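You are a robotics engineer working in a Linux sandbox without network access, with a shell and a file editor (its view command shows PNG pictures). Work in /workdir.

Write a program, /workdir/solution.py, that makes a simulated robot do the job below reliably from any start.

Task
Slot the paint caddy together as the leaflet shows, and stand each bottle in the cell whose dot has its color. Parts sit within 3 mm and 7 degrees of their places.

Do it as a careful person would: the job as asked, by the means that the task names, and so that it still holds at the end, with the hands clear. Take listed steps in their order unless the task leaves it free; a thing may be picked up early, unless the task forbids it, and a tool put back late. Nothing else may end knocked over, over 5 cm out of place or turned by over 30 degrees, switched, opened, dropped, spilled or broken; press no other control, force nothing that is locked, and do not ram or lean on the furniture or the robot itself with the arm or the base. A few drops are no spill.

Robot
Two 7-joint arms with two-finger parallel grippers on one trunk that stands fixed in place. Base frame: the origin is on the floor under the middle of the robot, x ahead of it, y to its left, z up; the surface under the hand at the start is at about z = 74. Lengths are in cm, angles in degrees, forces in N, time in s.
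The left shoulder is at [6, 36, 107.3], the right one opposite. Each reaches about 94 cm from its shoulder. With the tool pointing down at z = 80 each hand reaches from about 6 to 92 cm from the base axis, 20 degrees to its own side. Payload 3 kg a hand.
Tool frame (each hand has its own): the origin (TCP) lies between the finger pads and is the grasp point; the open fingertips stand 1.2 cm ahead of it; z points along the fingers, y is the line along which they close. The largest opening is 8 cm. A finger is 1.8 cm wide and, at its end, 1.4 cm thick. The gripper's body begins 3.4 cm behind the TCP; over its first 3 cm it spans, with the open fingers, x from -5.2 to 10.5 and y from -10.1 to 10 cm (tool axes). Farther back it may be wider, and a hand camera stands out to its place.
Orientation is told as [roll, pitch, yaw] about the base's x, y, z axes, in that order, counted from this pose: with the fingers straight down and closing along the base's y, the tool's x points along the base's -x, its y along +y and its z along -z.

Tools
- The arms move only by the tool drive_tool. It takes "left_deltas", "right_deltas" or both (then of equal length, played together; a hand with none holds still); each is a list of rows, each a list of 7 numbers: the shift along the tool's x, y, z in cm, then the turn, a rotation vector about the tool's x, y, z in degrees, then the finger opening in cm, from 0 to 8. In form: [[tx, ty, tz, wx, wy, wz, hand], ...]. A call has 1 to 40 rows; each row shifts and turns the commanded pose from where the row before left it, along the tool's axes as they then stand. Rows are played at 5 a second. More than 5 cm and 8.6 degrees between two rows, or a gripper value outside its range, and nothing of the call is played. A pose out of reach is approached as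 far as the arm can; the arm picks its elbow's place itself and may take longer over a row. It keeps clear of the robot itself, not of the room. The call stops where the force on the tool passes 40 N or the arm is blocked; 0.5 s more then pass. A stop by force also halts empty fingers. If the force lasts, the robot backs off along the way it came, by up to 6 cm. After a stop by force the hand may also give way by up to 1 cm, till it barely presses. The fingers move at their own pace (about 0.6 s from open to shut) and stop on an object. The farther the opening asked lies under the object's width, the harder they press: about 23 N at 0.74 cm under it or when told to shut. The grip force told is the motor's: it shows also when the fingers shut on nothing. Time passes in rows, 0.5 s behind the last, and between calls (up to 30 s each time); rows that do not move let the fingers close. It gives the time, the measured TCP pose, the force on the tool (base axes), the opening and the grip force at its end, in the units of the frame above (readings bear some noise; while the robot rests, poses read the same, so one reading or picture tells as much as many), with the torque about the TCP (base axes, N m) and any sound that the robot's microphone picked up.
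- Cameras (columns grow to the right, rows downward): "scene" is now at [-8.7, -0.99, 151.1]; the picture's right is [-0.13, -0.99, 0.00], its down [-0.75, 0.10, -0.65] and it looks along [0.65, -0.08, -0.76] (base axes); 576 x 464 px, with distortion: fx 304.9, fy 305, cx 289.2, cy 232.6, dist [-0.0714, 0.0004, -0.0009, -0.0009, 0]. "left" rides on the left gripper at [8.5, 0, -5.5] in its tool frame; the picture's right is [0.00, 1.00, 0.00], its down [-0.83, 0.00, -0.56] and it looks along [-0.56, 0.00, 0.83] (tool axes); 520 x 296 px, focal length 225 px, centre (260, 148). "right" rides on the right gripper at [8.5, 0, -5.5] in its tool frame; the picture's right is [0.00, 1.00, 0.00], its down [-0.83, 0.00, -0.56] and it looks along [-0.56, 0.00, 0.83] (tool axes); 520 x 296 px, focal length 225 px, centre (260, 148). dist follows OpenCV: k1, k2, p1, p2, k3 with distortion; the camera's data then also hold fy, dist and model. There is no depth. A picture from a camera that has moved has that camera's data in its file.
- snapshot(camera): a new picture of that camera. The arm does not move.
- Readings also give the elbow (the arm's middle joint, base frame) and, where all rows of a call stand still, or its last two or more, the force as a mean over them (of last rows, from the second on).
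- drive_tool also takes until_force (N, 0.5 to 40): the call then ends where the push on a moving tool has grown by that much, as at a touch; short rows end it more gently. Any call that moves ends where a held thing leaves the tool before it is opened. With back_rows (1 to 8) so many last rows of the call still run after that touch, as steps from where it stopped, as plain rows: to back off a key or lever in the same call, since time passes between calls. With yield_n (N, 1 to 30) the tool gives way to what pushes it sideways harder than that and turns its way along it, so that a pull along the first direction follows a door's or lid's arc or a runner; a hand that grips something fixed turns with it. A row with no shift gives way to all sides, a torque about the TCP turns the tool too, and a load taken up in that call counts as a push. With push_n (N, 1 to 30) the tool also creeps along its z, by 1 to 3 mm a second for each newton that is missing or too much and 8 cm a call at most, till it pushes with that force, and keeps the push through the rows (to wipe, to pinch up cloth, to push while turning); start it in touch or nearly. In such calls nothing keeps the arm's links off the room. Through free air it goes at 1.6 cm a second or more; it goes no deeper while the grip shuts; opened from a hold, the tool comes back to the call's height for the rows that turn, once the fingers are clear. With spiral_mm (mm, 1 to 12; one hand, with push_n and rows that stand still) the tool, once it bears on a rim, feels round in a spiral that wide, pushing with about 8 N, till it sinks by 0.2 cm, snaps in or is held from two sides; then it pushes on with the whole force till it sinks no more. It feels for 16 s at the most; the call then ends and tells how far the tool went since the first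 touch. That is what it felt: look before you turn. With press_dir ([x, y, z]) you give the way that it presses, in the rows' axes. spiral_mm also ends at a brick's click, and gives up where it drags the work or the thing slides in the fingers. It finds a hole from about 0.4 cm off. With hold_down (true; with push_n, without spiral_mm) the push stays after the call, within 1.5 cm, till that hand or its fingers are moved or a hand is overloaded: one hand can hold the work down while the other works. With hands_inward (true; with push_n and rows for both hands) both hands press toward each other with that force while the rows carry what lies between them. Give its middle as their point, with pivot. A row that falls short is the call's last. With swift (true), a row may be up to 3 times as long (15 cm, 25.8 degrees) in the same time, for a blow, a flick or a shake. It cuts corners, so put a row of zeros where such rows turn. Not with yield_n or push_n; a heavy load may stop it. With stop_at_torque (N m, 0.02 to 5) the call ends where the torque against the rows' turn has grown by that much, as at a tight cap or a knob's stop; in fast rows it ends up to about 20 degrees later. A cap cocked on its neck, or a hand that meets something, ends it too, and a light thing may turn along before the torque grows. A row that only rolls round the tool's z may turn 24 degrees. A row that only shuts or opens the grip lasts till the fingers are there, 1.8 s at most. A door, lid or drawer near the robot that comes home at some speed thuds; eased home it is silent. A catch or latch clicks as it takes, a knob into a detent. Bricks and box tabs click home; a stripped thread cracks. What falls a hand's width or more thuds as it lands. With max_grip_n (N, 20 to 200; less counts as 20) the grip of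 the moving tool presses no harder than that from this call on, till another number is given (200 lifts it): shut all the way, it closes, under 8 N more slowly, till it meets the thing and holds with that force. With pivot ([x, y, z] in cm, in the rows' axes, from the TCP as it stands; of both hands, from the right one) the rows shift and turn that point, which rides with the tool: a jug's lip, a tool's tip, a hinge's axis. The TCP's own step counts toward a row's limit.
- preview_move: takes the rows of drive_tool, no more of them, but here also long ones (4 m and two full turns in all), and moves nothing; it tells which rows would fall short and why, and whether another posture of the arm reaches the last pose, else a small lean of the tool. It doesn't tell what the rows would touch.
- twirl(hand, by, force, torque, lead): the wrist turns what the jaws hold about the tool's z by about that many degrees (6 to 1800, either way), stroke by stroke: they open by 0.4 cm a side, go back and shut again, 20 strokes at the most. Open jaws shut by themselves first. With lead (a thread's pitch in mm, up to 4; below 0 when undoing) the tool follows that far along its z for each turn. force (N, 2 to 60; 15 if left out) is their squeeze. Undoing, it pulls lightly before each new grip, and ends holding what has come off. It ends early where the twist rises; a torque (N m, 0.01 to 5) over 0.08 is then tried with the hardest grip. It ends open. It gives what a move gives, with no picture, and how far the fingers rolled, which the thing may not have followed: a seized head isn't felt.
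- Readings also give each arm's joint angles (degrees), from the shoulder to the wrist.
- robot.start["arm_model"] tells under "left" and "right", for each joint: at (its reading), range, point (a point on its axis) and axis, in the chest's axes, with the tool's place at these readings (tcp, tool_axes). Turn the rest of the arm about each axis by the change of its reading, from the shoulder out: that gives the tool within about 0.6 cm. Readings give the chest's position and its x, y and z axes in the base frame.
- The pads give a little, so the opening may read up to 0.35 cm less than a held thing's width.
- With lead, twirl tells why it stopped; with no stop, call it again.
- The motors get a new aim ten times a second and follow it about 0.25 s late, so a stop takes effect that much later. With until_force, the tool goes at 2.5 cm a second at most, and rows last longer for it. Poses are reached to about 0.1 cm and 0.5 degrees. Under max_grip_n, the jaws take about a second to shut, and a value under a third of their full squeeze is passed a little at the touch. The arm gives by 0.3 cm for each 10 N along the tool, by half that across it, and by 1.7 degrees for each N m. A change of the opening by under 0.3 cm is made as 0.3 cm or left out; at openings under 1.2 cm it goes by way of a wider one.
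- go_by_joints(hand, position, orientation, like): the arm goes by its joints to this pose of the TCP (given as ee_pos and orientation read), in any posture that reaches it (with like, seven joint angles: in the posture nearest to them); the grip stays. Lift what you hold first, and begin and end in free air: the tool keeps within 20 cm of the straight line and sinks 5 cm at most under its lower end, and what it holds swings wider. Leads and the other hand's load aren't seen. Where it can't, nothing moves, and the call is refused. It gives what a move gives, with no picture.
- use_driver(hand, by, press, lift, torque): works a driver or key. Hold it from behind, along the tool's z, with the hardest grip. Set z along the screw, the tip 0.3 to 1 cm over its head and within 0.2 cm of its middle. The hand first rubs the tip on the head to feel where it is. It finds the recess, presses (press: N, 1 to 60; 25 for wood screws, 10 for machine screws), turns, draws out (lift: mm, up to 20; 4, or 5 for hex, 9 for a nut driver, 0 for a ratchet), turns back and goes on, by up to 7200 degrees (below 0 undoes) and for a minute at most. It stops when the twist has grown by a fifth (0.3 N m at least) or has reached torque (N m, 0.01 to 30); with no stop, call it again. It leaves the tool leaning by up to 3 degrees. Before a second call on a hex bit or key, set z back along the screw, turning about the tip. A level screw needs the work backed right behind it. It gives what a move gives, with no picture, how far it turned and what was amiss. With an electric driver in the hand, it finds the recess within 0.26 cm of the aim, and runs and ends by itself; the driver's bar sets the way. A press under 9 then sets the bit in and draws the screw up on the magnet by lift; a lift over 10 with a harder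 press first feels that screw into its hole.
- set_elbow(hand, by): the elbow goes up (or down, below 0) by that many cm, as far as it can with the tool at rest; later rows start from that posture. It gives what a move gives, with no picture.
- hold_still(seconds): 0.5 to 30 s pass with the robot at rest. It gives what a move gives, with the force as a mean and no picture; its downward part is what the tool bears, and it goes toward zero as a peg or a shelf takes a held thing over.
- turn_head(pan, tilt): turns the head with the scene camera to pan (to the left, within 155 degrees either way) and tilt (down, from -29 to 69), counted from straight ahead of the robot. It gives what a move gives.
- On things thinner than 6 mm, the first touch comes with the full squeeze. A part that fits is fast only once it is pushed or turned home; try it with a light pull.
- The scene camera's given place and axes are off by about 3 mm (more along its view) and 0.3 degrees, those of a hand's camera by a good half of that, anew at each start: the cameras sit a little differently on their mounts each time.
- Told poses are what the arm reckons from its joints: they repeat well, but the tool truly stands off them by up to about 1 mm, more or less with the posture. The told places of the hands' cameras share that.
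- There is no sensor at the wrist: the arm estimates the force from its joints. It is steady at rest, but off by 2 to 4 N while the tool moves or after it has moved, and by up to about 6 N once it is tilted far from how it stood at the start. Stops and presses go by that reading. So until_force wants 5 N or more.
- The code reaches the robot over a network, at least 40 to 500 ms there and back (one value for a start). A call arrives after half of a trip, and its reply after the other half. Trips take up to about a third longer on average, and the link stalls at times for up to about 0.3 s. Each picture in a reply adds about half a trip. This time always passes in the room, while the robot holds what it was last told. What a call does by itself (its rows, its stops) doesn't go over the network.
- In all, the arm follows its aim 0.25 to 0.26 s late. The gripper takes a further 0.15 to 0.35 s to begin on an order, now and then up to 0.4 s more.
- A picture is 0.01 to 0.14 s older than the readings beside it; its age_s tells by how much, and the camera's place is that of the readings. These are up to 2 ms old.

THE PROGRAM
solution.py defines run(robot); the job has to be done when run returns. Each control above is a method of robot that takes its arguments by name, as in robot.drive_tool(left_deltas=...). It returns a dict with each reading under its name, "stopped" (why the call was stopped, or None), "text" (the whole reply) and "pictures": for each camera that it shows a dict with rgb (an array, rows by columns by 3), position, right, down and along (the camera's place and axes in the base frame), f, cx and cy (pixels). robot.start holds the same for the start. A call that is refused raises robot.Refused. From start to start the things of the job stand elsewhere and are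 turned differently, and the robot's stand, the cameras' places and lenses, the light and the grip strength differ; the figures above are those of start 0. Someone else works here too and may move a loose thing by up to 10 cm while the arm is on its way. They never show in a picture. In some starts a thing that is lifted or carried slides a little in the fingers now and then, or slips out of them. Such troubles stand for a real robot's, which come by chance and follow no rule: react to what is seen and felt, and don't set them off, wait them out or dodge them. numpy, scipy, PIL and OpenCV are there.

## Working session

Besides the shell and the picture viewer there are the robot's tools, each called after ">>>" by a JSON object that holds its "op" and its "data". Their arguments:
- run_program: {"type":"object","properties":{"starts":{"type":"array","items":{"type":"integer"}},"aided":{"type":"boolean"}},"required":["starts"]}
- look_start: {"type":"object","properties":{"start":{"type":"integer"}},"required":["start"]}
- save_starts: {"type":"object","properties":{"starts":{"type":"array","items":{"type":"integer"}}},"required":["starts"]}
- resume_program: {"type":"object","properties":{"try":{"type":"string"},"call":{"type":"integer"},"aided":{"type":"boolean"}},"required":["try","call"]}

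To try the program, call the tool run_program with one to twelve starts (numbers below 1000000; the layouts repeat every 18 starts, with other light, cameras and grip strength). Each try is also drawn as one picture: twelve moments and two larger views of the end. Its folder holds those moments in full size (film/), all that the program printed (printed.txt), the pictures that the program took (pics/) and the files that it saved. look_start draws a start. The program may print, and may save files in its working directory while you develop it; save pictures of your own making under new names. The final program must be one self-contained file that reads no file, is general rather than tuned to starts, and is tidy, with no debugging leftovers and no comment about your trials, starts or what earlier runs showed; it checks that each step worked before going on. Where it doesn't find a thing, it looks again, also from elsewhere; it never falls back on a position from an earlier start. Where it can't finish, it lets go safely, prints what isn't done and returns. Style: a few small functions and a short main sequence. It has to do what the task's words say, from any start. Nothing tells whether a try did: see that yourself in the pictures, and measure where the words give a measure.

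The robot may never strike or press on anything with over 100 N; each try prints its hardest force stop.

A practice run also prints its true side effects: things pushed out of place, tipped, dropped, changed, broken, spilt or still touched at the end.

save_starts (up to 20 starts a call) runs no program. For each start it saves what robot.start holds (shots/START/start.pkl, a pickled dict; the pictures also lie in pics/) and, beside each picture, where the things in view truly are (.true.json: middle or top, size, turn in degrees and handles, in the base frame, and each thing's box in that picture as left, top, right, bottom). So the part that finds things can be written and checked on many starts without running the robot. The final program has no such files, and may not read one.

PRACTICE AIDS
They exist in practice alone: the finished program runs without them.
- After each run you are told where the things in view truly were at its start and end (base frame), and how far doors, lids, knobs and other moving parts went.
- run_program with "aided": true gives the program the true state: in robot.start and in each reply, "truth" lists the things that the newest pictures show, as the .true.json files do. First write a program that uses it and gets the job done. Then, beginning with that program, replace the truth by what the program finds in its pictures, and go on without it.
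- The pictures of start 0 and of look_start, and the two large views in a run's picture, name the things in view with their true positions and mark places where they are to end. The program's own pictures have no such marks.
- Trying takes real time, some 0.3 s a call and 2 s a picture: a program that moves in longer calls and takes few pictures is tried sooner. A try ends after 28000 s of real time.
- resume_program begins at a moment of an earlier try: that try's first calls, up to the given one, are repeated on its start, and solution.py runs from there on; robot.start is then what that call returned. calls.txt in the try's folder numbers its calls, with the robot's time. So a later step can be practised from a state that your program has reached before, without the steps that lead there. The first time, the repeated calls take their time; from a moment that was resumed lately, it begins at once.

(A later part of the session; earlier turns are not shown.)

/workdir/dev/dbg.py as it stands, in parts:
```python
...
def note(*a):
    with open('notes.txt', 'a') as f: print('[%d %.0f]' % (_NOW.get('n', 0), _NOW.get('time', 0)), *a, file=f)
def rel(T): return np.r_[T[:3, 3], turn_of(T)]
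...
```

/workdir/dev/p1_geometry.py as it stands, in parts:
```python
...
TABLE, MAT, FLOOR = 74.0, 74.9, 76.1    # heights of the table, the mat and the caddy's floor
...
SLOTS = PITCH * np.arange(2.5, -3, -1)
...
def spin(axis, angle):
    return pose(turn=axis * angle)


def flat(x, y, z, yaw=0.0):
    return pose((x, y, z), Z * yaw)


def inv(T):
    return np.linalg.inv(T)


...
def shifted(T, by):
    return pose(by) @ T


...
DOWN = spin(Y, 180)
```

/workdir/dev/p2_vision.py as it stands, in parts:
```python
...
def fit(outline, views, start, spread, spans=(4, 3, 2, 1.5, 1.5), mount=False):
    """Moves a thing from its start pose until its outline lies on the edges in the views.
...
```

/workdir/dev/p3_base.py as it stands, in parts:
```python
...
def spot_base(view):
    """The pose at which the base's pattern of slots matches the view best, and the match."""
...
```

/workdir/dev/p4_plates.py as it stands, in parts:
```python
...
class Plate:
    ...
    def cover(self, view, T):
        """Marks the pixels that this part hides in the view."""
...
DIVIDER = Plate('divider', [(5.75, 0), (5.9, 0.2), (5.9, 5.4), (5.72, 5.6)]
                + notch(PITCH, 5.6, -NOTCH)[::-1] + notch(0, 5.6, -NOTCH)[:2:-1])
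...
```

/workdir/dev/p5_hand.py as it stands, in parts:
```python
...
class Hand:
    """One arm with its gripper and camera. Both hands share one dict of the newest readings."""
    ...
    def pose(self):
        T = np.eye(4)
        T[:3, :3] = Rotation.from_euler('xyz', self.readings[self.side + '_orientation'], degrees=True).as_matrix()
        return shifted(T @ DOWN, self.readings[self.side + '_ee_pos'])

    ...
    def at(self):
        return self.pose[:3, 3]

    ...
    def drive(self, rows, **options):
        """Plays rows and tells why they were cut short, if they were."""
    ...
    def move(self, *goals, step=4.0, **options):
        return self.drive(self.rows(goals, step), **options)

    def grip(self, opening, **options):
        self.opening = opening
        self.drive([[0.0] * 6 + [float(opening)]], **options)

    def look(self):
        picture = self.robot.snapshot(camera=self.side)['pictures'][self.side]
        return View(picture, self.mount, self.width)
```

```bash
cd /workdir/dev; wc -l *.py; cat p1_geometry.py p2_vision.py
```

```text
   42 base.py
   37 dbg.py
   23 e1.py
   24 e2.py
   25 e3.py
   49 e4.py
   43 e5.py
   19 lib.py
    9 mont.py
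   66 p1_geometry.py
  131 p2_vision.py
   31 p3_base.py
   69 p4_plates.py
   64 p5_hand.py
   40 u.py
  672 total
"""Slots the paint caddy together and stands each bottle in the cell of its colour."""
import itertools

import cv2
import numpy as np
from scipy.optimize import linear_sum_assignment
from scipy.spatial.transform import Rotation

# Lengths are in cm and angles in degrees. A pose is a 4 x 4 matrix.
TABLE, MAT, FLOOR = 74.0, 74.9, 76.1    # heights of the table, the mat and the caddy's floor
PITCH, THICK, GROOVE, NOTCH = 4.4, 0.6, 0.8, 2.4
SLOTS = PITCH * np.arange(2.5, -3, -1)
CELLS = [(x * PITCH, y * PITCH) for x in (0.5, -0.5) for y in (2, 1, 0, -1, -2)]
X, Y, Z = np.eye(3)


# ---------------------------------------------------------------- geometry

def pose(at=(0, 0, 0), turn=(0, 0, 0)):
    """The pose with this origin and rotation vector."""
    T = np.eye(4)
    T[:3, :3], T[:3, 3] = Rotation.from_rotvec(turn, degrees=True).as_matrix(), at
    return T


def spin(axis, angle):
    return pose(turn=axis * angle)


def flat(x, y, z, yaw=0.0):
    return pose((x, y, z), Z * yaw)


def inv(T):
    return np.linalg.inv(T)


def apply(T, points):
    return np.asarray(points, float) @ T[:3, :3].T + T[:3, 3]


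def turn_of(T):
    return Rotation.from_matrix(T[:3, :3]).as_rotvec(degrees=True)


def yaw_of(T):
    return np.degrees(np.arctan2(T[1, 0], T[0, 0]))


def norm(v):
    return np.linalg.norm(v, axis=-1)


def unit(v):
    return v / (norm(v)[..., None] + 1e-9)


def shifted(T, by):
    return pose(by) @ T


def grid(*axes):
    return np.stack(np.meshgrid(*axes, indexing='ij'), -1)


DOWN = spin(Y, 180)


# ---------------------------------------------------------------- pictures and outlines

class View:
    """A hand camera's picture, with the camera's pose and the pixels that the fingers hide."""

    def __init__(self, picture, mount, opening):
        self.rgb = cv2.GaussianBlur(picture['rgb'].astype(np.float32), (0, 0), 0.6)
        self.f, self.centre = picture['f'], np.array([picture['cx'], picture['cy']]) - 0.5
        told = np.eye(4)
        axes = np.column_stack([picture[k] for k in ('right', 'down', 'along')])
        told[:3, :3], told[:3, 3] = Rotation.from_matrix(axes).as_matrix(), picture['position']
        self.told, self.pose, self.tool = told, told @ mount, told @ inv(CAMERA)
        self.free = np.zeros(self.rgb.shape[:2], np.uint8)
        self.free[3:-3, 3:-3] = 1
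        for sign, block in itertools.product((1, -1), FINGER):
            corners = (block + Y * opening / 2) * (1, sign, 1)
            hull = cv2.convexHull(self.project(apply(self.tool, corners)).round().astype(np.int32))
            cv2.fillConvexPoly(self.free, hull, 0)

    @property
    def eye(self):
        return self.pose[:3, 3]

    def project(self, points):
        p = apply(inv(self.pose), points)
        return np.clip(self.centre + self.f * p[..., :2] / np.maximum(p[..., 2:], 0.3), -5000, 5000)

    def read(self, pixels, image=None):
        at = pixels.reshape(-1, pixels.shape[-2], 2).astype(np.float32)
        image = self.rgb if image is None else image
        values = cv2.remap(image, at, None, cv2.INTER_LINEAR, borderMode=cv2.BORDER_REPLICATE)
        return values.reshape(pixels.shape[:-1] + image.shape[2:])

    def colours(self, points):
        return self.read(self.project(points))

    def sees(self, points):
        return self.read(self.project(points), self.free) > 0


CAMERA = pose((8.5, 0, -5.5), Y * -34.22) @ spin(Z, 90)
FINGER = [grid((-1.1, 1.1), (-0.1, 1.6), (-0.8, 1.4)).reshape(-1, 3),
          np.vstack([grid((-1.2, 1.2), (0.6, 1.7), [-0.5]), grid((-1.4, 1.4), (0.7, 3.0), [-3.6])]).reshape(-1, 3)]


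def along(corners, step, margin=0.1):
    """Points on the sides of a closed outline, with each side's direction."""
    points, ways = [], []
    for a, b in zip(corners, np.roll(corners, -1, 0)):
        length = norm(b - a)
        count = max(1, int((length - 2 * margin) / step))
        share = (margin + (length - 2 * margin) * (np.arange(count) + 0.5) / count) / length
        points.append(a + share[:, None] * (b - a))
        ways.append(np.tile((b - a) / length, (count, 1)))
    return np.vstack(points), np.vstack(ways)


def rectangle(x, y, half_x, half_y):
    return np.array([(x + i * half_x, y + j * half_y, 0) for i, j in ((-1, -1), (1, -1), (1, 1), (-1, 1))])


def ring(radius, count, height=0.0):
    a = (np.arange(count) + 0.5) * 2 * np.pi / count
    return np.column_stack([radius * np.cos(a), radius * np.sin(a), np.full(count, height)])


def find_edges(view, points, ways, outs, tones, span):
    """Seeks each edge within span pixels. Its tone is the expected change of colour towards out.

    Gives the pixels found, the edges' normals in the picture and how clear each edge is."""
    at = view.project(points)
    normal = unit(view.project(points + 0.02 * ways) - at)[:, ::-1] * (1, -1)
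    normal *= np.where(np.sum(normal * (view.project(points + 0.02 * outs) - at), 1) < 0, -1, 1)[:, None]
    steps = np.arange(-span - 1.25, span + 1.3, 0.25)
    line = view.read(at[:, None] + steps[:, None] * normal[:, None])
    change = line[:, 8:] - line[:, :-8]
    rise = np.where(norm(tones)[:, None] > 0, np.einsum('ijk,ik->ij', change, unit(tones)), norm(change))
    steps = steps[4:-4]
    peaks = (rise[:, 1:-1] >= rise[:, :-2]) & (rise[:, 1:-1] > rise[:, 2:])
    best = np.argmax(peaks * np.maximum(rise[:, 1:-1], 0) / (1 + (steps[1:-1] / span) ** 2), 1)
    rows = np.arange(len(at))
    a, b, c = (rise[rows, best + k] for k in range(3))
    offset = steps[best + 1] + 0.125 * np.clip((a - c) / np.minimum(a - 2 * b + c, -1e-6), -1, 1)
    contrast = np.maximum(b, 0) / (norm(line[rows, best + 5]) + 25)
    return at + offset[:, None] * normal, normal, peaks[rows, best] * np.clip(contrast / 0.15 - 0.2, 0, 1)


def fit(outline, views, start, spread, spans=(4, 3, 2, 1.5, 1.5), mount=False):
    """Moves a thing from its start pose until its outline lies on the edges in the views.

    spread says how far it may be off along and about its own axes. With mount, the camera's seat
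    on the hand is corrected too. Gives the pose and the share of the outline that was found."""
    spread = np.r_[spread, 0.3, [0.2] * 3 * mount, [0.25] * 3 * mount] + 1e-6
    seats = [view.pose for view in views]
    state, share = np.zeros(len(spread)), 0.0

    def place(s):
        for view, seat in zip(views, seats):
            view.pose = seat @ pose(s[7:10], s[10:13]) if mount else seat
        return start @ pose(s[:3], s[3:6])

    def misses(s):
        T = place(s)
        return np.concatenate([np.sum((view.project(apply(T, points)) - pixels) * normal, 1) + s[6]
                               for view, points, pixels, normal, _ in found])

    for span in spans:
        T, found = place(state), []
        for view in views:
            points, ways, outs, tones = outline(apply(inv(T), view.eye))
            keep = view.sees(apply(T, points))
            if keep.sum() > 3:
                R = T[:3, :3].T
                edges = find_edges(view, apply(T, points[keep]), ways[keep] @ R, outs[keep] @ R, tones[keep], span)
                found.append((view, points[keep], *edges))
        if not found:
            return start, 0.0
        clear = np.concatenate([f[-1] for f in found])
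        miss = misses(state)
        slope = np.column_stack([(misses(state + 1e-3 * d) - miss) / 1e-3 for d in np.eye(len(state))])
        step = np.zeros(len(state))
        for scale in span * np.array([0.8, 0.5, 0.35, 0.3]):
            weight = 2 * clear / (1 + ((miss + slope @ step) / scale) ** 2) ** 2
            step = -np.linalg.solve(slope.T * weight @ slope + np.diag(spread ** -2.0),
                                    slope.T * weight @ miss + state / spread ** 2)
        state += step
        share = np.mean(clear * (np.abs(miss + slope @ step) < 0.8))
    fit.rms = np.sqrt(np.sum(weight * (miss + slope @ step) ** 2) / (weight.sum() + 1e-9)); fit.state = state  # DEV
    return place(state), share
```

```bash
cd /workdir/dev; cat p3_base.py p4_plates.py p5_hand.py dbg.py build.sh lib.py u.py
```

```text
# ---------------------------------------------------------------- the base

def base_outline(eye):
    """The edges of the base's top, its slots and its dots."""
    shapes = [(rectangle(0, 0, 6.6, 13.0), 0.5, -1)] + [(rectangle(0, y, 5.935, 0.335), 0.25, 1) for y in SLOTS]
    shapes += [(ring(1.2, 16) + (x, y, 0), 1, 0) for x, y in CELLS]
    parts = [(*along(corners, step), tone) for corners, step, tone in shapes]
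    points, ways = (np.vstack([part[k] for part in parts]) for k in (0, 1))
    return points, ways, np.cross(ways, Z), np.vstack([np.full(p.shape, tone) for p, _, tone in parts])


def spot_base(view):
    """The pose at which the base's pattern of slots matches the view best, and the match."""
    cell = 0.25
    xy = grid(np.arange(20, 110, cell), np.arange(-60, 60, cell), [FLOOR])[:, :, 0]
    shade = np.log(view.colours(xy)[..., :2].mean(-1) + 20)
    seen = view.sees(xy)
    shade = np.where(seen, np.clip(cv2.GaussianBlur(shade, (0, 0), 3) - shade, -0.15, 0.3), 0).astype(np.float32)
    patch = grid(np.arange(-56, 57) * cell, np.arange(-56, 57) * cell, [0])[:, :, 0]
    best = (0.0, None)
    for yaw in np.arange(-90, 90, 3):
        x, y, _ = np.moveaxis(apply(spin(Z, -yaw), patch), -1, 0)
        off = np.abs(y[..., None] - SLOTS).min(-1)
        pattern = (np.exp(-(off / 0.45) ** 2) - 0.5 * np.exp(-(off / 0.9) ** 2)) * (np.abs(x) < 6)
        match = cv2.filter2D(shade, -1, (pattern / np.abs(pattern).sum()).astype(np.float32))
        i, j = np.unravel_index(match.argmax(), match.shape)
        if match[i, j] > best[0]:
            best = (match[i, j], flat(*xy[i, j], yaw))
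    return best


# ---------------------------------------------------------------- the flat parts

class Plate:
    """A flat part: x runs along it, y across it and z up from the middle of its lower edge."""

    def __init__(self, name, half):
        self.name = name
        self.corners = np.array([(x, 0, z) for x, z in half + [(-x, z) for x, z in half[::-1]]], float)
        self.length, self.height = np.ptp(self.corners[:, 0]), self.corners[:, 2].max()
        self.points, self.ways = along(self.corners, 0.3, 0.06)
        self.outs = np.cross(Y, self.ways)
        self.mask = np.zeros((400, 600), np.uint8)
        cv2.fillPoly(self.mask, [self._pixels(self.corners)], 1)
        self.mask = cv2.erode(self.mask, np.ones((3, 3)))

    @staticmethod
    def _pixels(points):
        return np.clip(points[..., ::2] * 20 + (300, 50), 0, (599, 399)).round().astype(np.int32)

    def _hidden(self, points, eye):
        rays = points[:, None] + np.arange(0.15, 13, 0.15)[:, None] * unit(eye - points)[:, None]
        column, row = np.moveaxis(self._pixels(rays), -1, 0)
        return np.any((self.mask[row, column] > 0) & (np.abs(rays[..., 1]) < THICK / 2 - 0.01), 1)

    def outline(self, eye):
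        """The edges seen from eye. The cut rim is darker than whatever lies beside it."""
        rim = np.sum(self.outs * unit(eye - self.points), 1) > 0.05
        parts = []
        for sign in (1, -1):
            points = self.points + sign * Y * THICK / 2
            if sign * eye[1] > THICK / 2:
                outs = np.where(rim[:, None], -self.outs, self.outs)
                parts.append((points, self.ways, outs, np.outer(rim, np.ones(3))))
            else:
                parts.append((points[rim], self.ways[rim], np.tile(sign * Y, (rim.sum(), 1)), np.ones((rim.sum(), 3))))
        ways = unit(np.roll(self.corners, -1, 0) - self.corners)
        lit = np.sum(np.cross(Y, ways) * (eye - self.corners), 1) > 0
        before = np.roll(ways, 1, 0)
        ends = (lit != np.roll(lit, 1)) & (np.cross(before, ways)[:, 1] < 0)
        outs = np.where(lit[:, None], -ways, before)[ends]
        for y in np.linspace(-0.18, 0.18, 5):
            parts.append((self.corners[ends] + y * Y, np.tile(Y, (len(outs), 1)), outs, np.ones(outs.shape)))
        points, ways, outs, tones = (np.vstack(column) for column in zip(*parts))
        keep = ~self._hidden(points, eye)
        return points[keep], ways[keep], outs[keep], tones[keep]

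    def cover(self, view, T):
        """Marks the pixels that this part hides in the view."""
        faces = [view.project(apply(T, self.corners + s * Y * THICK / 2)).round().astype(np.int32) for s in (1, -1)]
        rims = np.stack([faces[0], faces[1], np.roll(faces[1], 1, 0), np.roll(faces[0], 1, 0)], 1)
        for shape in faces + list(rims):
            cv2.fillPoly(view.free, [shape], 0)
            cv2.polylines(view.free, [shape], True, 0, 5)


def notch(x, z, depth):
    """The corners of a notch with a bevelled mouth at height z, from left to right."""
    bevel = z + np.sign(depth) * 0.35
    return [(x - 0.48, z), (x - 0.33, bevel), (x - 0.33, z + depth),
            (x + 0.33, z + depth), (x + 0.33, bevel), (x + 0.48, z)]


COMB = [corner for x in SLOTS[2::-1] for corner in notch(x, 0, NOTCH)] + [(12.25, 0), (12.4, 0.2), (12.4, 4.55)]
DIVIDER = Plate('divider', [(5.75, 0), (5.9, 0.2), (5.9, 5.4), (5.72, 5.6)]
                + notch(PITCH, 5.6, -NOTCH)[::-1] + notch(0, 5.6, -NOTCH)[:2:-1])
SIDE = Plate('side', COMB + [(12.15, 4.8)])
HANDLE = Plate('handle', COMB + [(12.15, 4.8), (9.75, 4.8), (9.85, 5.5), (6.95, 13.8), (6.55, 14.35), (5.9, 14.6)])


# ---------------------------------------------------------------- the hands

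class Trouble(Exception):
    """A step did not work."""


class Hand:
    """One arm with its gripper and camera. Both hands share one dict of the newest readings."""

    def __init__(self, robot, side, readings):
        self.robot, self.side, self.readings = robot, side, readings
        self.sign = 1 if side == 'left' else -1
        self.opening, self.mount = 8.0, np.eye(4)

    @property
    def pose(self):
        T = np.eye(4)
        T[:3, :3] = Rotation.from_euler('xyz', self.readings[self.side + '_orientation'], degrees=True).as_matrix()
        return shifted(T @ DOWN, self.readings[self.side + '_ee_pos'])

    @property
    def at(self):
        return self.pose[:3, 3]

    @property
    def width(self):
        return self.readings[self.side + '_width']

    @property
    def force(self):
        return np.array(self.readings[self.side + '_force'])

    def rows(self, goals, step):
        rows, last = [], self.pose
        for goal in goals:
            shift, turn = goal[:3, 3] - last[:3, 3], turn_of(inv(last) @ goal)
            count = int(np.ceil(max(norm(shift) / step, norm(turn) / 8, 1e-3)))
            for k in range(count):
                axes = (last @ pose(turn=turn * k / count))[:3, :3]
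                rows.append([float(v) for v in (*(shift @ axes / count), *(turn / count), self.opening)])
            last = goal
        return rows

    def drive(self, rows, **options):
        """Plays rows and tells why they were cut short, if they were."""
        for k in range(0, len(rows), 40):
            reply = self.robot.drive_tool(**{self.side + '_deltas': rows[k:k + 40]}, **options)
            self.readings.update(reply)
            if reply['stopped']:
                return reply['stopped']
        return None

    def move(self, *goals, step=4.0, **options):
        return self.drive(self.rows(goals, step), **options)

    def grip(self, opening, **options):
        self.opening = opening
        self.drive([[0.0] * 6 + [float(opening)]], **options)

    def look(self):
        picture = self.robot.snapshot(camera=self.side)['pictures'][self.side]
        return View(picture, self.mount, self.width)


# ---- development wrapper
import pickle, time, traceback
np.set_printoptions(precision=2, suppress=True, linewidth=200)
_LOG, _T0, _NOW = [], time.time(), {}
def note(*a):
    with open('notes.txt', 'a') as f: print('[%d %.0f]' % (_NOW.get('n', 0), _NOW.get('time', 0)), *a, file=f)
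def rel(T): return np.r_[T[:3, 3], turn_of(T)]
class Spy:
    def __init__(s, robot):
        s.r, s.start, s.Refused = robot, robot.start, robot.Refused
        _NOW.update(robot.start); _NOW['n'] = 0
    def __getattr__(s, name):
        def call(**kw):
            r = getattr(s.r, name)(**kw)
            _NOW['n'] += 1
            if name == 'snapshot':
                p = dict(r['pictures'][kw['camera']]); p['rgb'] = cv2.imencode('.png', p['rgb'])[1]
                _LOG.append((_NOW['n'], kw['camera'], p, {k: v for k, v in _NOW.items() if k.startswith(('left', 'right', 'time'))}, r.get('truth')))
                if r.get('truth') is not None: _NOW['truth'] = r['truth']
            else:
                _NOW.update({k: v for k, v in r.items() if k != 'truth'})
                if name != 'preview_move':
                    side = 'left' if 'left_deltas' in kw or kw.get('hand') == 'left' else 'right'
                    extra = [l for l in r['text'].split('\n') if not l.startswith(('left_', 'right_', 'time', 'chest', 'head pan', 'left joints allow', 'right joints allow'))]
                    with open('moves.txt', 'a') as f: print(_NOW['n'], r['time'], name[:5], side[0], r[side + '_ee_pos'], r[side + '_orientation'], 'F', r[side + '_force'], 'w', r[side + '_width'], r[side + '_gripper_force'], {k: v for k, v in kw.items() if 'deltas' not in k} or '', ' '.join(extra)[:260], file=f)
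            return r
        return call
_run = run
def run(robot):
    try:
        _run(Spy(robot))
    except Exception:
        note(traceback.format_exc()); raise
    finally:
        pickle.dump(_LOG, open('log.pkl', 'wb')); note('wall', round(time.time() - _T0), 'cpu', round(time.process_time()))
#!/bin/bash
# build.sh [experiment.py] : development build with the logging wrapper
cd /workdir; cat dev/p[0-9]*_*.py $@ dev/dbg.py > solution.py; python3 -m py_compile solution.py
import glob, sys, time
sys.path.insert(0, '/workdir/dev')
from u import *
for f in sorted(glob.glob('/workdir/dev/p[0-9]*_*.py')): exec(compile(open(f).read(), f, 'exec'))
np.set_printoptions(precision=2, suppress=True, linewidth=170)
def draw(view, outline, T, im=None, sc=3, col=(0,255,0)):
    if im is None: im = cv2.resize(np.clip(view.rgb*(150/max(view.rgb.mean(),90)),0,255).astype(np.uint8), None, fx=sc, fy=sc, interpolation=cv2.INTER_CUBIC)
    P = apply(T, outline(apply(inv(T), view.eye))[0])
    if len(P):
        for q in view.project(P)[view.sees(P)]: cv2.circle(im, tuple(int(round(v)) for v in (q + .5) * sc - .5), 1 if sc>2 else 0, col, -1)
    return im
def truth(run): return pickle.load(open(f'runs/{run}/truth.pkl','rb'))
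def rel(T): return np.r_[T[:3, 3], turn_of(T)]
def shots(run):
    """call number -> (camera, picture, readings, truth)"""
    out = {}
    for n, cam, p, rd, tr in pickle.load(open(f'runs/{run}/log.pkl', 'rb')):
        p['rgb'] = cv2.imdecode(p['rgb'], 1); out[n] = (cam, p, rd, tr)
    return out
import pickle, json, cv2, numpy as np
def load(path):
    d = json.load(open(path + '.json')); d = {k: (np.array(v, float) if isinstance(v, list) else v) for k, v in d.items()}
    d['rgb'] = cv2.imread(path + '.png')[..., ::-1].copy(); return d
def proj(p, X):
    X = np.asarray(X, float) - p['position']
    z = X @ p['along']; x = X @ p['right'] / z; y = X @ p['down'] / z
    if 'dist' in p:
        k1, k2, p1, p2, k3 = p['dist']; r2 = x * x + y * y; g = 1 + k1 * r2 + k2 * r2 ** 2 + k3 * r2 ** 3
        x, y = x * g + 2 * p1 * x * y + p2 * (r2 + 2 * x * x), y * g + p1 * (r2 + 2 * y * y) + 2 * p2 * x * y
    return np.stack([p['cx'] + p['f'] * x, p['cy'] + p.get('fy', p['f']) * y], -1)
def rect(p, o, u, v, ur, vr, s=40, grid=True, gain=1.0):
    a, b = np.meshgrid(np.arange(ur[0], ur[1], 1 / s), np.arange(vr[0], vr[1], 1 / s))
    X = np.array(o, float) + a[..., None] * np.array(u, float) + b[..., None] * np.array(v, float)
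    q = proj(p, X).astype(np.float32)
    im = cv2.remap(p['rgb'][..., ::-1].copy(), q[..., 0], q[..., 1], cv2.INTER_CUBIC)
    im = np.clip(im * gain, 0, 255).astype(np.uint8)
    if grid:
        for i in range(int(np.ceil(ur[0])), int(ur[1]) + 1):
            for j in range(int(np.ceil(vr[0])), int(vr[1]) + 1):
                x, y = int((i - ur[0]) * s), int((j - vr[0]) * s)
                cv2.circle(im, (x, y), 1, (0, 255, 0), -1)
            cv2.putText(im, str(i), (int((i - ur[0]) * s) - 4, 12), 0, 0.4, (255, 255, 0), 1)
        for j in range(int(np.ceil(vr[0])), int(vr[1]) + 1): cv2.putText(im, str(j), (0, int((j - vr[0]) * s) + 4), 0, 0.4, (255, 255, 0), 1)
    return im
def stack(ims, out, horiz=False):
    if horiz:
        h = max(i.shape[0] for i in ims); cv2.imwrite(out, np.hstack([np.pad(i, ((0, h - i.shape[0]), (0, 4), (0, 0))) for i in ims]))
    else:
        w = max(i.shape[1] for i in ims); cv2.imwrite(out, np.vstack([np.pad(i, ((0, 4), (0, w - i.shape[1]), (0, 0))) for i in ims]))
def log(run): return pickle.load(open(f'runs/{run}/log.pkl', 'rb'))
def views(run): return {t: p for t, p, *_ in log(run)}
def mont(ims, cols, out='v/a.png', sc=1.0, labels=None):
    ims = [cv2.resize(np.ascontiguousarray(i), None, fx=sc, fy=sc, interpolation=cv2.INTER_CUBIC if sc > 1 else cv2.INTER_AREA) for i in ims]
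    h, w = max(i.shape[0] for i in ims), max(i.shape[1] for i in ims)
    M = np.zeros((-(-len(ims) // cols) * h, cols * w, 3), np.uint8)
    for k, i in enumerate(ims):
        if labels: cv2.putText(i, str(labels[k]), (2, 12), 0, 0.45, (0, 255, 0), 1)
        M[k // cols * h:k // cols * h + i.shape[0], k % cols * w:k % cols * w + i.shape[1]] = i
    cv2.imwrite(out, M[..., ::-1])
```

```bash
cd /workdir; cat dev/e4.py dev/e5.py; grep -h SLID runs/007_start{23,32}/notes.txt | sed 's/array//g' | cut -c1-420
```

```text
def tool(x, y, z, yaw=0, pitch=0): return flat(x, y, z, yaw) @ spin(Y, pitch) @ DOWN
def calibrate(h, T0):
    vs = []
    for yaw in (0, -80 * h.sign, 55 * h.sign):
        h.move(tool(T0[0, 3] - 6, T0[1, 3], 96, yaw)); vs.append(h.look())
    T, sh = fit(base_outline, vs[:1], T0, [1, 1, .05, 0, 0, 3], spans=(6, 4, 3, 2)); T[2, 3] = FLOOR
    T, sh = fit(base_outline, vs, T, [1, 1, 0, 0, 0, 3], mount=True)
    h.mount = inv(vs[0].told) @ vs[0].pose
    note('base', rel(T), sh, 'mount', rel(h.mount))
    return T
def run(robot):
    rd = dict(robot.start); L, R = Hand(robot, 'left', rd), Hand(robot, 'right', rd)
    R.move(tool(46, -36, 110)); L.move(tool(46.5, 22, 112))
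    B = calibrate(L, spot_base(L.look())[1])
    P = B @ flat(-7.7, 18.5, MAT - FLOOR)
    G = pose((0, 0, 5.6 - 0.1)) @ DOWN
    L.opening = 2.5
    L.move(shifted(P @ G, Z * 12)); L.move(shifted(P @ G, Z * 3)); L.move(P @ G, step=1); L.grip(0); L.look()
    L.move(shifted(P @ G, Z * 2), step=1); L.look(); L.move(shifted(P @ G, Z * 8)); L.look()
    held = inv(G)
    S = lambda B: B @ pose((0, SLOTS[0], 0))
    L.move(shifted(S(B) @ inv(held), Z * 5)); L.move(shifted(S(B) @ inv(held), Z * 0.6), step=2)
    def align(dx, dy):
        nonlocal B, held
        for k in range(3):
            v = L.look()
            T, sh = fit(DIVIDER.outline, [v], v.tool @ held, [.2, .1, .1, 1, 1, 1]); held = inv(v.tool) @ T
            DIVIDER.cover(v, T)
            B, sb = fit(base_outline, [v], B, [.2, .2, .1, .1, .1, .3], spans=(3, 2, 1.5))
            goal = S(B) @ pose((dx, dy, 0.5)) @ inv(held)
            err = rel(inv(S(B)) @ T)
            note('  held', rel(G @ held), round(sh, 2), 'base', rel(B), round(sb, 2), 'err', err)
            if abs(err[0] - dx) < 0.02 and abs(err[1] - dy) < 0.015: break
            L.move(goal)
    for dx, dy in [(0, 0), (0, .05), (0, -.05), (0, .1), (0, -.1), (0, .18), (.1, 0), (-.2, 0)]:
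        align(dx, dy)
        f0, p0 = L.force, L.at
        stop = L.move(shifted(L.pose, -Z * 1.6), step=0.15, until_force=6)
        note(dx, dy, 'moved', L.at - p0, 'dF', L.force - f0, bool(stop)); L.look()
        L.move(shifted(L.pose, Z * (p0[2] - L.at[2])), step=0.4)
    align(0, 0)
    L.move(shifted(L.pose, -Z * 1.6), step=0.15, until_force=6)
    p0 = L.at; L.move(shifted(L.pose, -Z * 0.8), step=0.1, until_force=15); note('push', L.at - p0, L.force)
    L.grip(2.5); L.look(); L.move(shifted(L.pose, Z * 8)); L.look()
    L.opening = 0
    L.move(B @ tool(-8, 8, 10)); L.move(B @ tool(-8, 8, 0.5)); L.move(B @ tool(-6, 8, 0.5), step=0.2, until_force=15); note(L.at, L.force)
    L.move(B @ tool(-8, 8, 0.5), B @ tool(-6, 0, 20)); v = L.look()
    note(rel(fit(base_outline, [v], B, [1, 1, .1, 0, 0, 3], spans=(6, 4, 3, 2))[0]))

def tool(x, y, z, yaw=0, pitch=0): return flat(x, y, z, yaw) @ spin(Y, pitch) @ DOWN
def short(t): return t['name'].replace('sealed ', '').replace(' acrylic bottle', '').replace('short caddy ', '').replace('long caddy ', '').replace('caddy ', '')
def run(robot):
    rd = dict(robot.start); L, R = Hand(robot, 'left', rd), Hand(robot, 'right', rd)
    things = list(robot.start['truth'])
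    H = [t for t in things if 'handle' in t['name']][0]['centre']; B = flat(H[0] - 13, H[1] + 3, FLOOR)
    R.move(tool(46, -36, 110)); L.move(tool(46.5, 22, 112))
    def now(h, t, near):
        h.look(); c = [u for u in _NOW['truth'] if u['name'] == t['name']]
        if not c: robot.snapshot(camera='scene'); c = [u for u in _NOW['truth'] if u['name'] == t['name']]
        return min(c, key=lambda u: norm(np.array(u['centre']) - near)) if c else None
    def base(h):
        v = h.look(); m, T = spot_base(v)
        if m > 0.1 and norm(T[:3, 3] - B[:3, 3]) > 0.8: note('BASE MOVED', rel(T), rel(B), m)
    base(L)
    for t in things:
        c = np.array(t['centre']); name = short(t)
        if t['tilt'] or 'handle' in name: continue
        h = R if 'bottle' in t['name'] else L
        if h is R and L.at[1] < 35: base(L); L.move(tool(46, 40, 110))
        if np.hypot(c[0] - 6, c[1] - 36 * h.sign) > 78: continue
        top = t['foot_top_z'][1]
        h.opening = 4.2 if h is R else 2.5
        h.move(tool(c[0], c[1], 96)); h.move(tool(c[0], c[1], top + 3))
        u = now(h, t, c)
        if u is None or norm(np.array(u['centre']) - c) > 0.25:
            note('MOVED', name, c, u and (u['centre'], u['yaw'], u['tilt'])); h.move(tool(c[0], c[1], 96)); continue
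        h.move(tool(c[0], c[1], top - 0.1), step=1); h.grip(0)
        off = c - h.at; out = []
        mid = B[:3, 3] + (-4, 6 * h.sign, 0)
        lost = False
        for goal, step in ((tool(c[0], c[1], top + 2), 1), (tool(c[0], c[1], 102), 4), (tool(mid[0], mid[1], 102), 4), (tool(c[0], c[1], 102), 4), (tool(c[0], c[1], top + 2), 3)):
            stop = h.move(goal, step=step); u = now(h, t, h.at + off)
            d = np.array(u['centre']) - h.at - off if u else None
            out.append((d, u and u['tilt'], h.width))
            if stop or h.width < 0.3 or (u and norm(d) > 3):
                note('LOST', name, len(out), 'at', h.at, 'w', h.width, u and (u['centre'], u['yaw'], u['tilt']), stop); lost = True; break
        if any(d is not None and (norm(d) > 0.25 or tl > 1) for d, tl, w in out[:len(out) - lost]): note('SLID', name, *out)
        elif not lost: note('ok', name)
        if not lost: h.move(tool(c[0], c[1], top - 0.1), step=0.4, until_force=7)
        h.grip(4.2 if h is R else 2.5); h.move(shifted(h.pose, Z * (102 - h.at[2])))
    R.move(tool(46, -22, 112)); base(R)
[18 20] SLID divider (([ 0.01,  0.04, -0.03]), 0, 0.53) (([-0.06, -0.03, -0.53]), 0, 0.51) (([-0.  ,  0.01, -0.53]), 0, 0.51) (([-0.08,  0.03, -0.61]), 0, 0.51) (([-0.01,  0.  , -0.67]), 0, 0.51)
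[51 55] SLID divider (([-0.02, -0.07, -0.06]), 1, 0.53) (([-0.03, -0.04, -0.25]), 1, 0.53) (([ 0.03, -0.12, -0.27]), 0, 0.53) (([ 0.  , -0.07, -0.28]), 0, 0.53) (([ 0.07, -0.11, -0.3 ]), 1, 0.53)
[87 96] SLID divider (([ 0.03, -0.02,  0.05]), 0, 0.53) (([ 0.01, -0.01,  0.02]), 0, 0.53) (([ 0.02,  0.  , -0.09]), 0, 0.53) (([-0.02, -0.01,  0.02]), 0, 0.53) (([-0.04,  0.01, -0.62]), 0, 0.51)
[45 53] SLID divider (([-0.04,  0.05, -0.02]), 0, 0.53) (([ 0.07, -0.02, -0.31]), 0, 0.53) (([ 0.06, -0.01, -0.4 ]), 1, 0.53) (([ 0.01,  0.03, -0.38]), 0, 0.53) (([-0.03,  0.02, -0.4 ]), 0, 0.53)
[63 75] SLID divider (([-0.01, -0.04,  0.03]), 1, 0.53) (([0.  , 0.01, 0.01]), 1, 0.53) (([ 0.04, -0.03, -0.04]), 0, 0.53) (([-0.02,  0.05, -0.31]), 0, 0.53) (([-0.05,  0.05, -0.37]), 0, 0.53)
[81 98] SLID divider (([ 0.  ,  0.11, -0.01]), 1, 0.53) (([0.05, 0.04, 0.03]), 1, 0.53) (([ 0.05,  0.02, -0.05]), 1, 0.53) (([0.07, 0.08, 0.05]), 1, 0.53) (([ 0.08,  0.13, -0.62]), 0, 0.49)
[99 120] SLID divider (([ 0.04, -0.02, -0.01]), 0, 0.53) (([ 0.05,  0.02, -0.48]), 1, 0.53) (([ 0.04, -0.03, -0.49]), 1, 0.53) (([ 0.04,  0.04, -0.51]), 1, 0.53) (([ 0.03,  0.05, -0.51]), 1, 0.53)
[234 288] SLID blue (([ 0.04, -0.08, -0.  ]), 0, 2.45) (([ 0.  , -0.01,  0.04]), 1, 2.45) (([-0.03,  0.07, -0.01]), 0, 2.45) (([ 0.03, -0.04, -0.03]), 0, 2.45) (([-0.08, -0.01, -0.25]), 0, 2.45)
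```

View /workdir/start0/pics/000_scene.png

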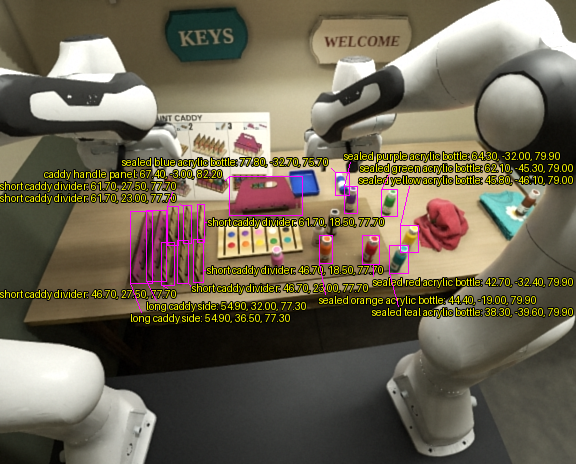

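```bash
cd /workdir; ls runs/007_start23; sed -n 1,45p runs/007_start23/moves.txt | cut -c1-220
```

```text
calls.txt
film
film.png
log.pkl
moves.txt
notes.txt
pics
printed.txt
solution.py
1 1.6 drive r [45.98, -36.01, 110.0] [0.3, -0.2, 0.0] F [0.3, 0.7, -0.4] w 8.0 0.0  
2 2.8 drive l [46.44, 22.02, 111.94] [0.0, -0.1, 0.0] F [2.1, -0.7, -1.0] w 8.0 0.1  
4 5.1 drive l [51.7, 18.51, 96.12] [0.0, 0.0, 0.0] F [0.4, -0.1, -0.9] w 2.46 0.1  
5 6.5 drive l [51.72, 18.47, 83.49] [-0.1, 0.0, 0.0] F [0.7, -0.1, -0.2] w 2.46 0.0  
7 8.2 drive l [51.72, 18.54, 80.37] [-0.1, 0.0, 0.0] F [1.4, -1.5, 1.7] w 2.46 0.1  
8 9.4 drive l [51.72, 18.54, 80.37] [-0.1, 0.0, 0.0] F [1.3, -1.6, 1.7] w 0.53 44.8  
9 10.7 drive l [51.71, 18.5, 82.5] [-0.1, 0.0, 0.0] F [0.9, -1.5, -1.2] w 0.53 45.2  
11 12.5 drive l [51.68, 18.37, 102.0] [0.1, 0.1, -0.1] F [1.3, -0.2, -1.2] w 0.51 45.2  
13 15.0 drive l [55.52, 6.13, 101.9] [0.3, -0.1, 0.0] F [1.9, -0.5, -0.7] w 0.51 45.3  
15 17.6 drive l [51.6, 18.41, 101.98] [-0.3, 0.1, 0.0] F [1.7, 1.0, 0.1] w 0.51 44.9  
17 19.9 drive l [51.73, 18.54, 82.64] [0.1, 0.0, 0.1] F [0.7, 1.3, 0.1] w 0.51 44.8  
19 22.0 drive l [51.74, 18.49, 80.94] [0.2, 0.0, 0.1] F [1.7, 0.3, 0.8] w 0.51 44.9 {'until_force': 7} stopped in row 6 (left hand): the force on the tool changed by as much as was asked; the commanded pose now lies on t
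20 23.2 drive l [51.74, 18.49, 80.94] [0.2, 0.0, 0.1] F [1.6, 0.2, 0.4] w 2.51 0.1  
21 25.1 drive l [51.63, 18.53, 102.01] [0.1, -0.1, 0.1] F [2.2, -1.7, -1.2] w 2.51 0.1  
22 26.7 drive l [66.8, 18.5, 95.91] [0.2, 0.2, 0.1] F [1.2, -0.3, -0.5] w 2.51 0.1  
23 28.1 drive l [66.69, 18.41, 83.57] [0.0, -0.3, 0.1] F [0.2, -0.6, 1.2] w 2.51 0.1  
25 29.9 drive l [66.69, 18.53, 80.35] [-0.4, 0.1, -0.4] F [2.6, 0.1, 0.9] w 2.51 0.0  
26 31.2 drive l [66.68, 18.53, 80.35] [-0.4, 0.1, -0.4] F [2.5, 0.1, 1.0] w 0.53 44.9  
27 32.4 drive l [66.78, 18.53, 82.51] [0.2, 0.2, 0.2] F [1.5, -1.0, -1.5] w 0.53 45.1  
29 34.2 drive l [66.58, 18.5, 102.05] [0.2, 0.0, 0.1] F [2.5, 0.1, -1.5] w 0.53 44.7  
31 36.1 drive l [55.39, 5.99, 102.05] [-0.1, -0.1, -0.3] F [2.3, -0.4, -1.2] w 0.53 45.7  
33 37.4 drive l [60.09, 11.16, 101.96] [-0.2, 0.0, -0.4] F [2.3, -1.1, 0.6] w 0.0 34.8  heard: thud stopped in row 3 (left hand): the held thing left the tool; the commanded pose is now the measured one
35 38.9 drive l [60.09, 11.18, 101.93] [-0.1, 0.0, -0.3] F [2.7, -1.0, 0.7] w 2.51 0.1  
36 39.7 drive l [60.08, 11.18, 102.05] [-0.2, 0.0, -0.3] F [2.7, -0.9, 0.1] w 2.51 0.0  
37 41.1 drive l [51.68, 23.01, 95.97] [-0.3, -0.1, -0.3] F [0.8, -3.0, -1.0] w 2.51 0.0  
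38 42.6 drive l [51.67, 23.03, 83.51] [0.4, 0.0, 0.1] F [1.9, 0.7, 2.2] w 2.51 0.1  
40 44.2 drive l [51.73, 22.97, 80.46] [-0.1, 0.3, 0.1] F [1.1, 0.2, 0.8] w 2.51 0.0  
41 45.5 drive l [51.74, 22.95, 80.35] [-0.1, 0.3, 0.1] F [1.2, 0.4, 1.1] w 0.53 44.4  
42 46.8 drive l [51.66, 23.12, 82.51] [0.0, -0.2, 0.2] F [3.1, -0.1, -0.6] w 0.53 45.0  
44 48.7 drive l [51.67, 22.99, 102.0] [0.1, -0.1, -0.3] F [0.2, -0.1, -1.2] w 0.53 45.1  
46 50.5 drive l [55.51, 5.97, 102.02] [0.0, 0.2, -0.2] F [2.2, 0.0, -1.4] w 0.53 44.2  
48 52.4 drive l [51.54, 23.02, 102.03] [-0.1, 0.2, 0.3] F [3.3, -0.7, -0.7] w 0.53 45.3  
50 54.7 drive l [51.77, 22.96, 82.45] [-0.1, -0.3, 0.2] F [1.1, -2.4, 0.6] w 0.53 44.9  
52 56.8 drive l [51.88, 22.97, 80.63] [-0.1, 0.1, -0.3] F [0.2, -1.3, 5.8] w 0.53 45.4 {'until_force': 7} 
53 58.2 drive l [51.89, 22.97, 80.65] [-0.1, -0.2, -0.2] F [-0.9, -1.2, 1.5] w 2.53 0.1  
54 60.1 drive l [51.85, 22.93, 101.69] [0.1, 0.1, -0.2] F [1.1, 0.1, -0.3] w 2.53 0.1  
55 61.5 drive l [66.71, 23.04, 96.04] [0.0, 0.3, 0.2] F [2.2, 1.2, -1.8] w 2.53 0.0  
56 63.0 drive l [66.73, 22.99, 83.61] [-0.2, -0.2, -0.2] F [1.2, -1.5, 1.5] w 2.53 0.1  
58 64.6 drive l [66.78, 23.06, 80.34] [0.2, -0.3, 0.1] F [0.4, -0.3, 2.0] w 2.53 0.0  
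59 65.9 drive l [66.76, 23.03, 80.34] [0.2, -0.3, 0.1] F [0.5, 0.1, 1.9] w 0.53 44.7  
60 67.2 drive l [66.66, 22.95, 82.5] [0.0, 0.3, 0.1] F [1.5, -0.2, -0.3] w 0.53 45.0  
62 69.0 drive l [66.65, 23.02, 102.03] [0.0, 0.2, 0.1] F [0.3, 0.0, -2.3] w 0.53 45.0  
64 71.1 drive l [55.32, 6.07, 101.92] [0.1, -0.1, -0.3] F [1.6, -0.1, -1.6] w 0.53 44.9  
66 73.1 drive l [66.7, 23.01, 102.07] [-0.4, -0.4, 0.0] F [0.4, -3.2, 0.1] w 0.53 45.0  
68 75.5 drive l [66.59, 23.04, 82.37] [0.0, 0.1, 0.0] F [2.1, -0.7, -1.2] w 0.53 44.7  
```

```bash
cd /workdir
cat > dev/e6.py <<'E'

def tool(x, y, z, yaw=0, pitch=0): return flat(x, y, z, yaw) @ spin(Y, pitch) @ DOWN
def calibrate(h, T0):
    vs = []
    for yaw in (0, -80 * h.sign, 55 * h.sign):
        h.move(tool(T0[0, 3] - 6, T0[1, 3], 96, yaw)); vs.append(h.look())
    T, sh = fit(base_outline, vs[:1], T0, [1, 1, .05, 0, 0, 3], spans=(6, 4, 3, 2)); T[2, 3] = FLOOR
    T, sh = fit(base_outline, vs, T, [1, 1, 0, 0, 0, 3], mount=True)
    h.mount = inv(vs[0].told) @ vs[0].pose
    note('base', rel(T), sh, 'mount', rel(h.mount))
    return T
def run(robot):
    rd = dict(robot.start); L, R = Hand(robot, 'left', rd), Hand(robot, 'right', rd)
    R.move(tool(46, -36, 110)); L.move(tool(46.5, 22, 112))
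    B = calibrate(L, spot_base(L.look())[1])
    P = B @ flat(-7.7, 18.5, MAT - FLOOR)
    G = pose((0, 0, 5.6 - 0.8)) @ DOWN
    L.opening = 2.5
    L.move(shifted(P @ G, Z * 12)); L.move(shifted(P @ G, Z * 3)); L.look(); L.move(P @ G, step=1); L.grip(0); L.look()
    L.move(shifted(P @ G, Z * 2), step=1); L.look(); L.move(shifted(P @ G, Z * 8)); L.look()
    held = inv(G)
    S = lambda B: B @ pose((0, SLOTS[0], 0))
    L.move(shifted(S(B) @ inv(held), Z * 5)); L.move(shifted(S(B) @ inv(held), Z * 1.0 + Y * 1.5), step=2)
    v = L.look(); T, sh = fit(DIVIDER.outline, [v], v.tool @ held, [.2, .01, .1, .1, 1, .1]); note('held', rel(G @ inv(v.tool) @ T), sh)
    held = pose(((inv(v.tool) @ T)[0, 3], 0, 0)) @ held
    def measure():
        nonlocal B
        v = L.look(); DIVIDER.cover(v, v.tool @ held)
        B, sb = fit(base_outline, [v], B, [.2, .2, .05, .05, .05, .3], spans=(3, 2, 1.5))
        return rel(inv(S(B)) @ v.tool @ held)
    def align(dx, dy):
        for k in range(4):
            err = measure()
            if abs(err[0] - dx) < 0.03 and abs(err[1] - dy) < 0.02 and abs(err[2] - .5) < .2: break
            L.move(S(B) @ pose((dx, dy, 0.5)) @ inv(held))
        return err, k
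    for dx, dy in [(0, 0), (0, .05), (0, -.05), (0, .1), (0, -.1), (0, .15), (0, -.15), (0, .22), (0, -.22), (.12, 0), (-.12, 0), (.22, 0), (-.22, 0), (0, 0)]:
        err, k = align(dx, dy)
        f0, p0 = L.force, L.at
        stop = L.move(shifted(L.pose, -Z * 1.5), step=0.15, until_force=7)
        note(dx, dy, k, 'before', err, 'after', measure(), 'dF', L.force - f0, bool(stop), 'B', rel(B)[[0, 1, 5]])
        L.move(shifted(L.pose, Z * (p0[2] - L.at[2])), step=0.4)
    for dx, dy in [(0, .15), (0, -.25), (.25, .1)]:
        err, k = align(dx, dy)
        L.move(shifted(L.pose, -Z * 0.35)); t0 = rd['time']
        stop = L.drive([[0.] * 7] * 3, push_n=10, spiral_mm=4)
        note('spiral', dx, dy, 'after', measure(), stop, rd['time'] - t0, 'B', rel(B)[[0, 1, 5]], L.force)
        L.move(shifted(L.pose, Z * 1.4), step=0.4)
E
dev/build.sh dev/e6.py
```

```text
(no output)
```

>>> {"op": "run_program", "data": {"starts": [0]}}

```text
start 0: the program ran to its end; ended at 212 s after 201 calls; force stops 0; side effects: caddy divider0 is still touched; picture: runs/008_start0/film.png
truly, at the start (base frame, cm): short caddy divider middle [46.7, 18.5, 77.7], turned 0.0 degrees; short caddy divider middle [61.7, 18.5, 77.7], turned 0.0 degrees; short caddy divider middle [46.7, 23.0, 77.7], turned 0.0 degrees; short caddy divider middle [61.7, 23.0, 77.7], turned 0.0 degrees; short caddy divider middle [46.7, 27.5, 77.7], turned 0.0 degrees; short caddy divider middle [61.7, 27.5, 77.7], turned 0.0 degrees; long caddy side middle [54.9, 32.0, 77.3], turned 0.0 degrees; long caddy side middle [54.9, 36.5, 77.3], turned 0.0 degrees; caddy handle panel middle [67.4, -3.0, 82.2], turned -90.0 degrees; sealed red acrylic bottle middle [42.7, -32.4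, 79.9], turned 81.0 degrees; sealed orange acrylic bottle middle [44.4, -19.0, 79.9], turned -86.0 degrees; sealed yellow acrylic bottle middle [45.8, -46.1, 79.0], turned -1.0 degrees; sealed green acrylic bottle middle [62.1, -45.3, 79.0], turned -7.0 degrees; sealed teal acrylic bottle middle [38.3, -39.6, 79.9], turned 95.0 degrees; sealed blue acrylic bottle middle [77.8, -32.7, 75.7], turned -91.0 degrees; sealed purple acrylic bottle middle [64.3, -32.0, 79.9], turned 13.0 degrees
truly, at the end (base frame, cm): short caddy divider middle [55.0, 11.1, 79.7], turned -1.0 degrees; short caddy divider middle [61.7, 18.5, 77.7], turned 0.0 degrees; short caddy divider middle [46.7, 23.0, 77.7], turned 0.0 degrees; short caddy divider middle [61.7, 23.0, 77.7], turned 0.0 degrees; short caddy divider middle [46.7, 27.5, 77.7], turned 0.0 degrees; short caddy divider middle [61.7, 27.5, 77.7], turned 0.0 degrees; long caddy side middle [54.9, 32.0, 77.3], turned 0.0 degrees; long caddy side middle [54.9, 36.5, 77.3], turned 0.0 degrees; caddy handle panel middle [67.4, -3.0, 82.2], turned -90.0 degrees; sealed red acrylic bottle middle [42.7, -32.4, 79.9], turned 81.0 degrees; sealed orange acrylic bottle middle [44.4, -19.0, 79.9], turned -86.0 degrees; sealed yellow acrylic bottle middle [45.8, -46.1, 79.0], turned -1.0 degrees; sealed green acrylic bottle middle [62.1, -45.3, 79.0], turned -7.0 degrees; sealed teal acrylic bottle middle [38.3, -39.6, 79.9], turned 95.0 degrees; sealed blue acrylic bottle middle [77.8, -32.7, 75.7], turned -91.0 degrees; sealed purple acrylic bottle middle [64.3, -32.0, 79.9], turned 13.0 degrees
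```

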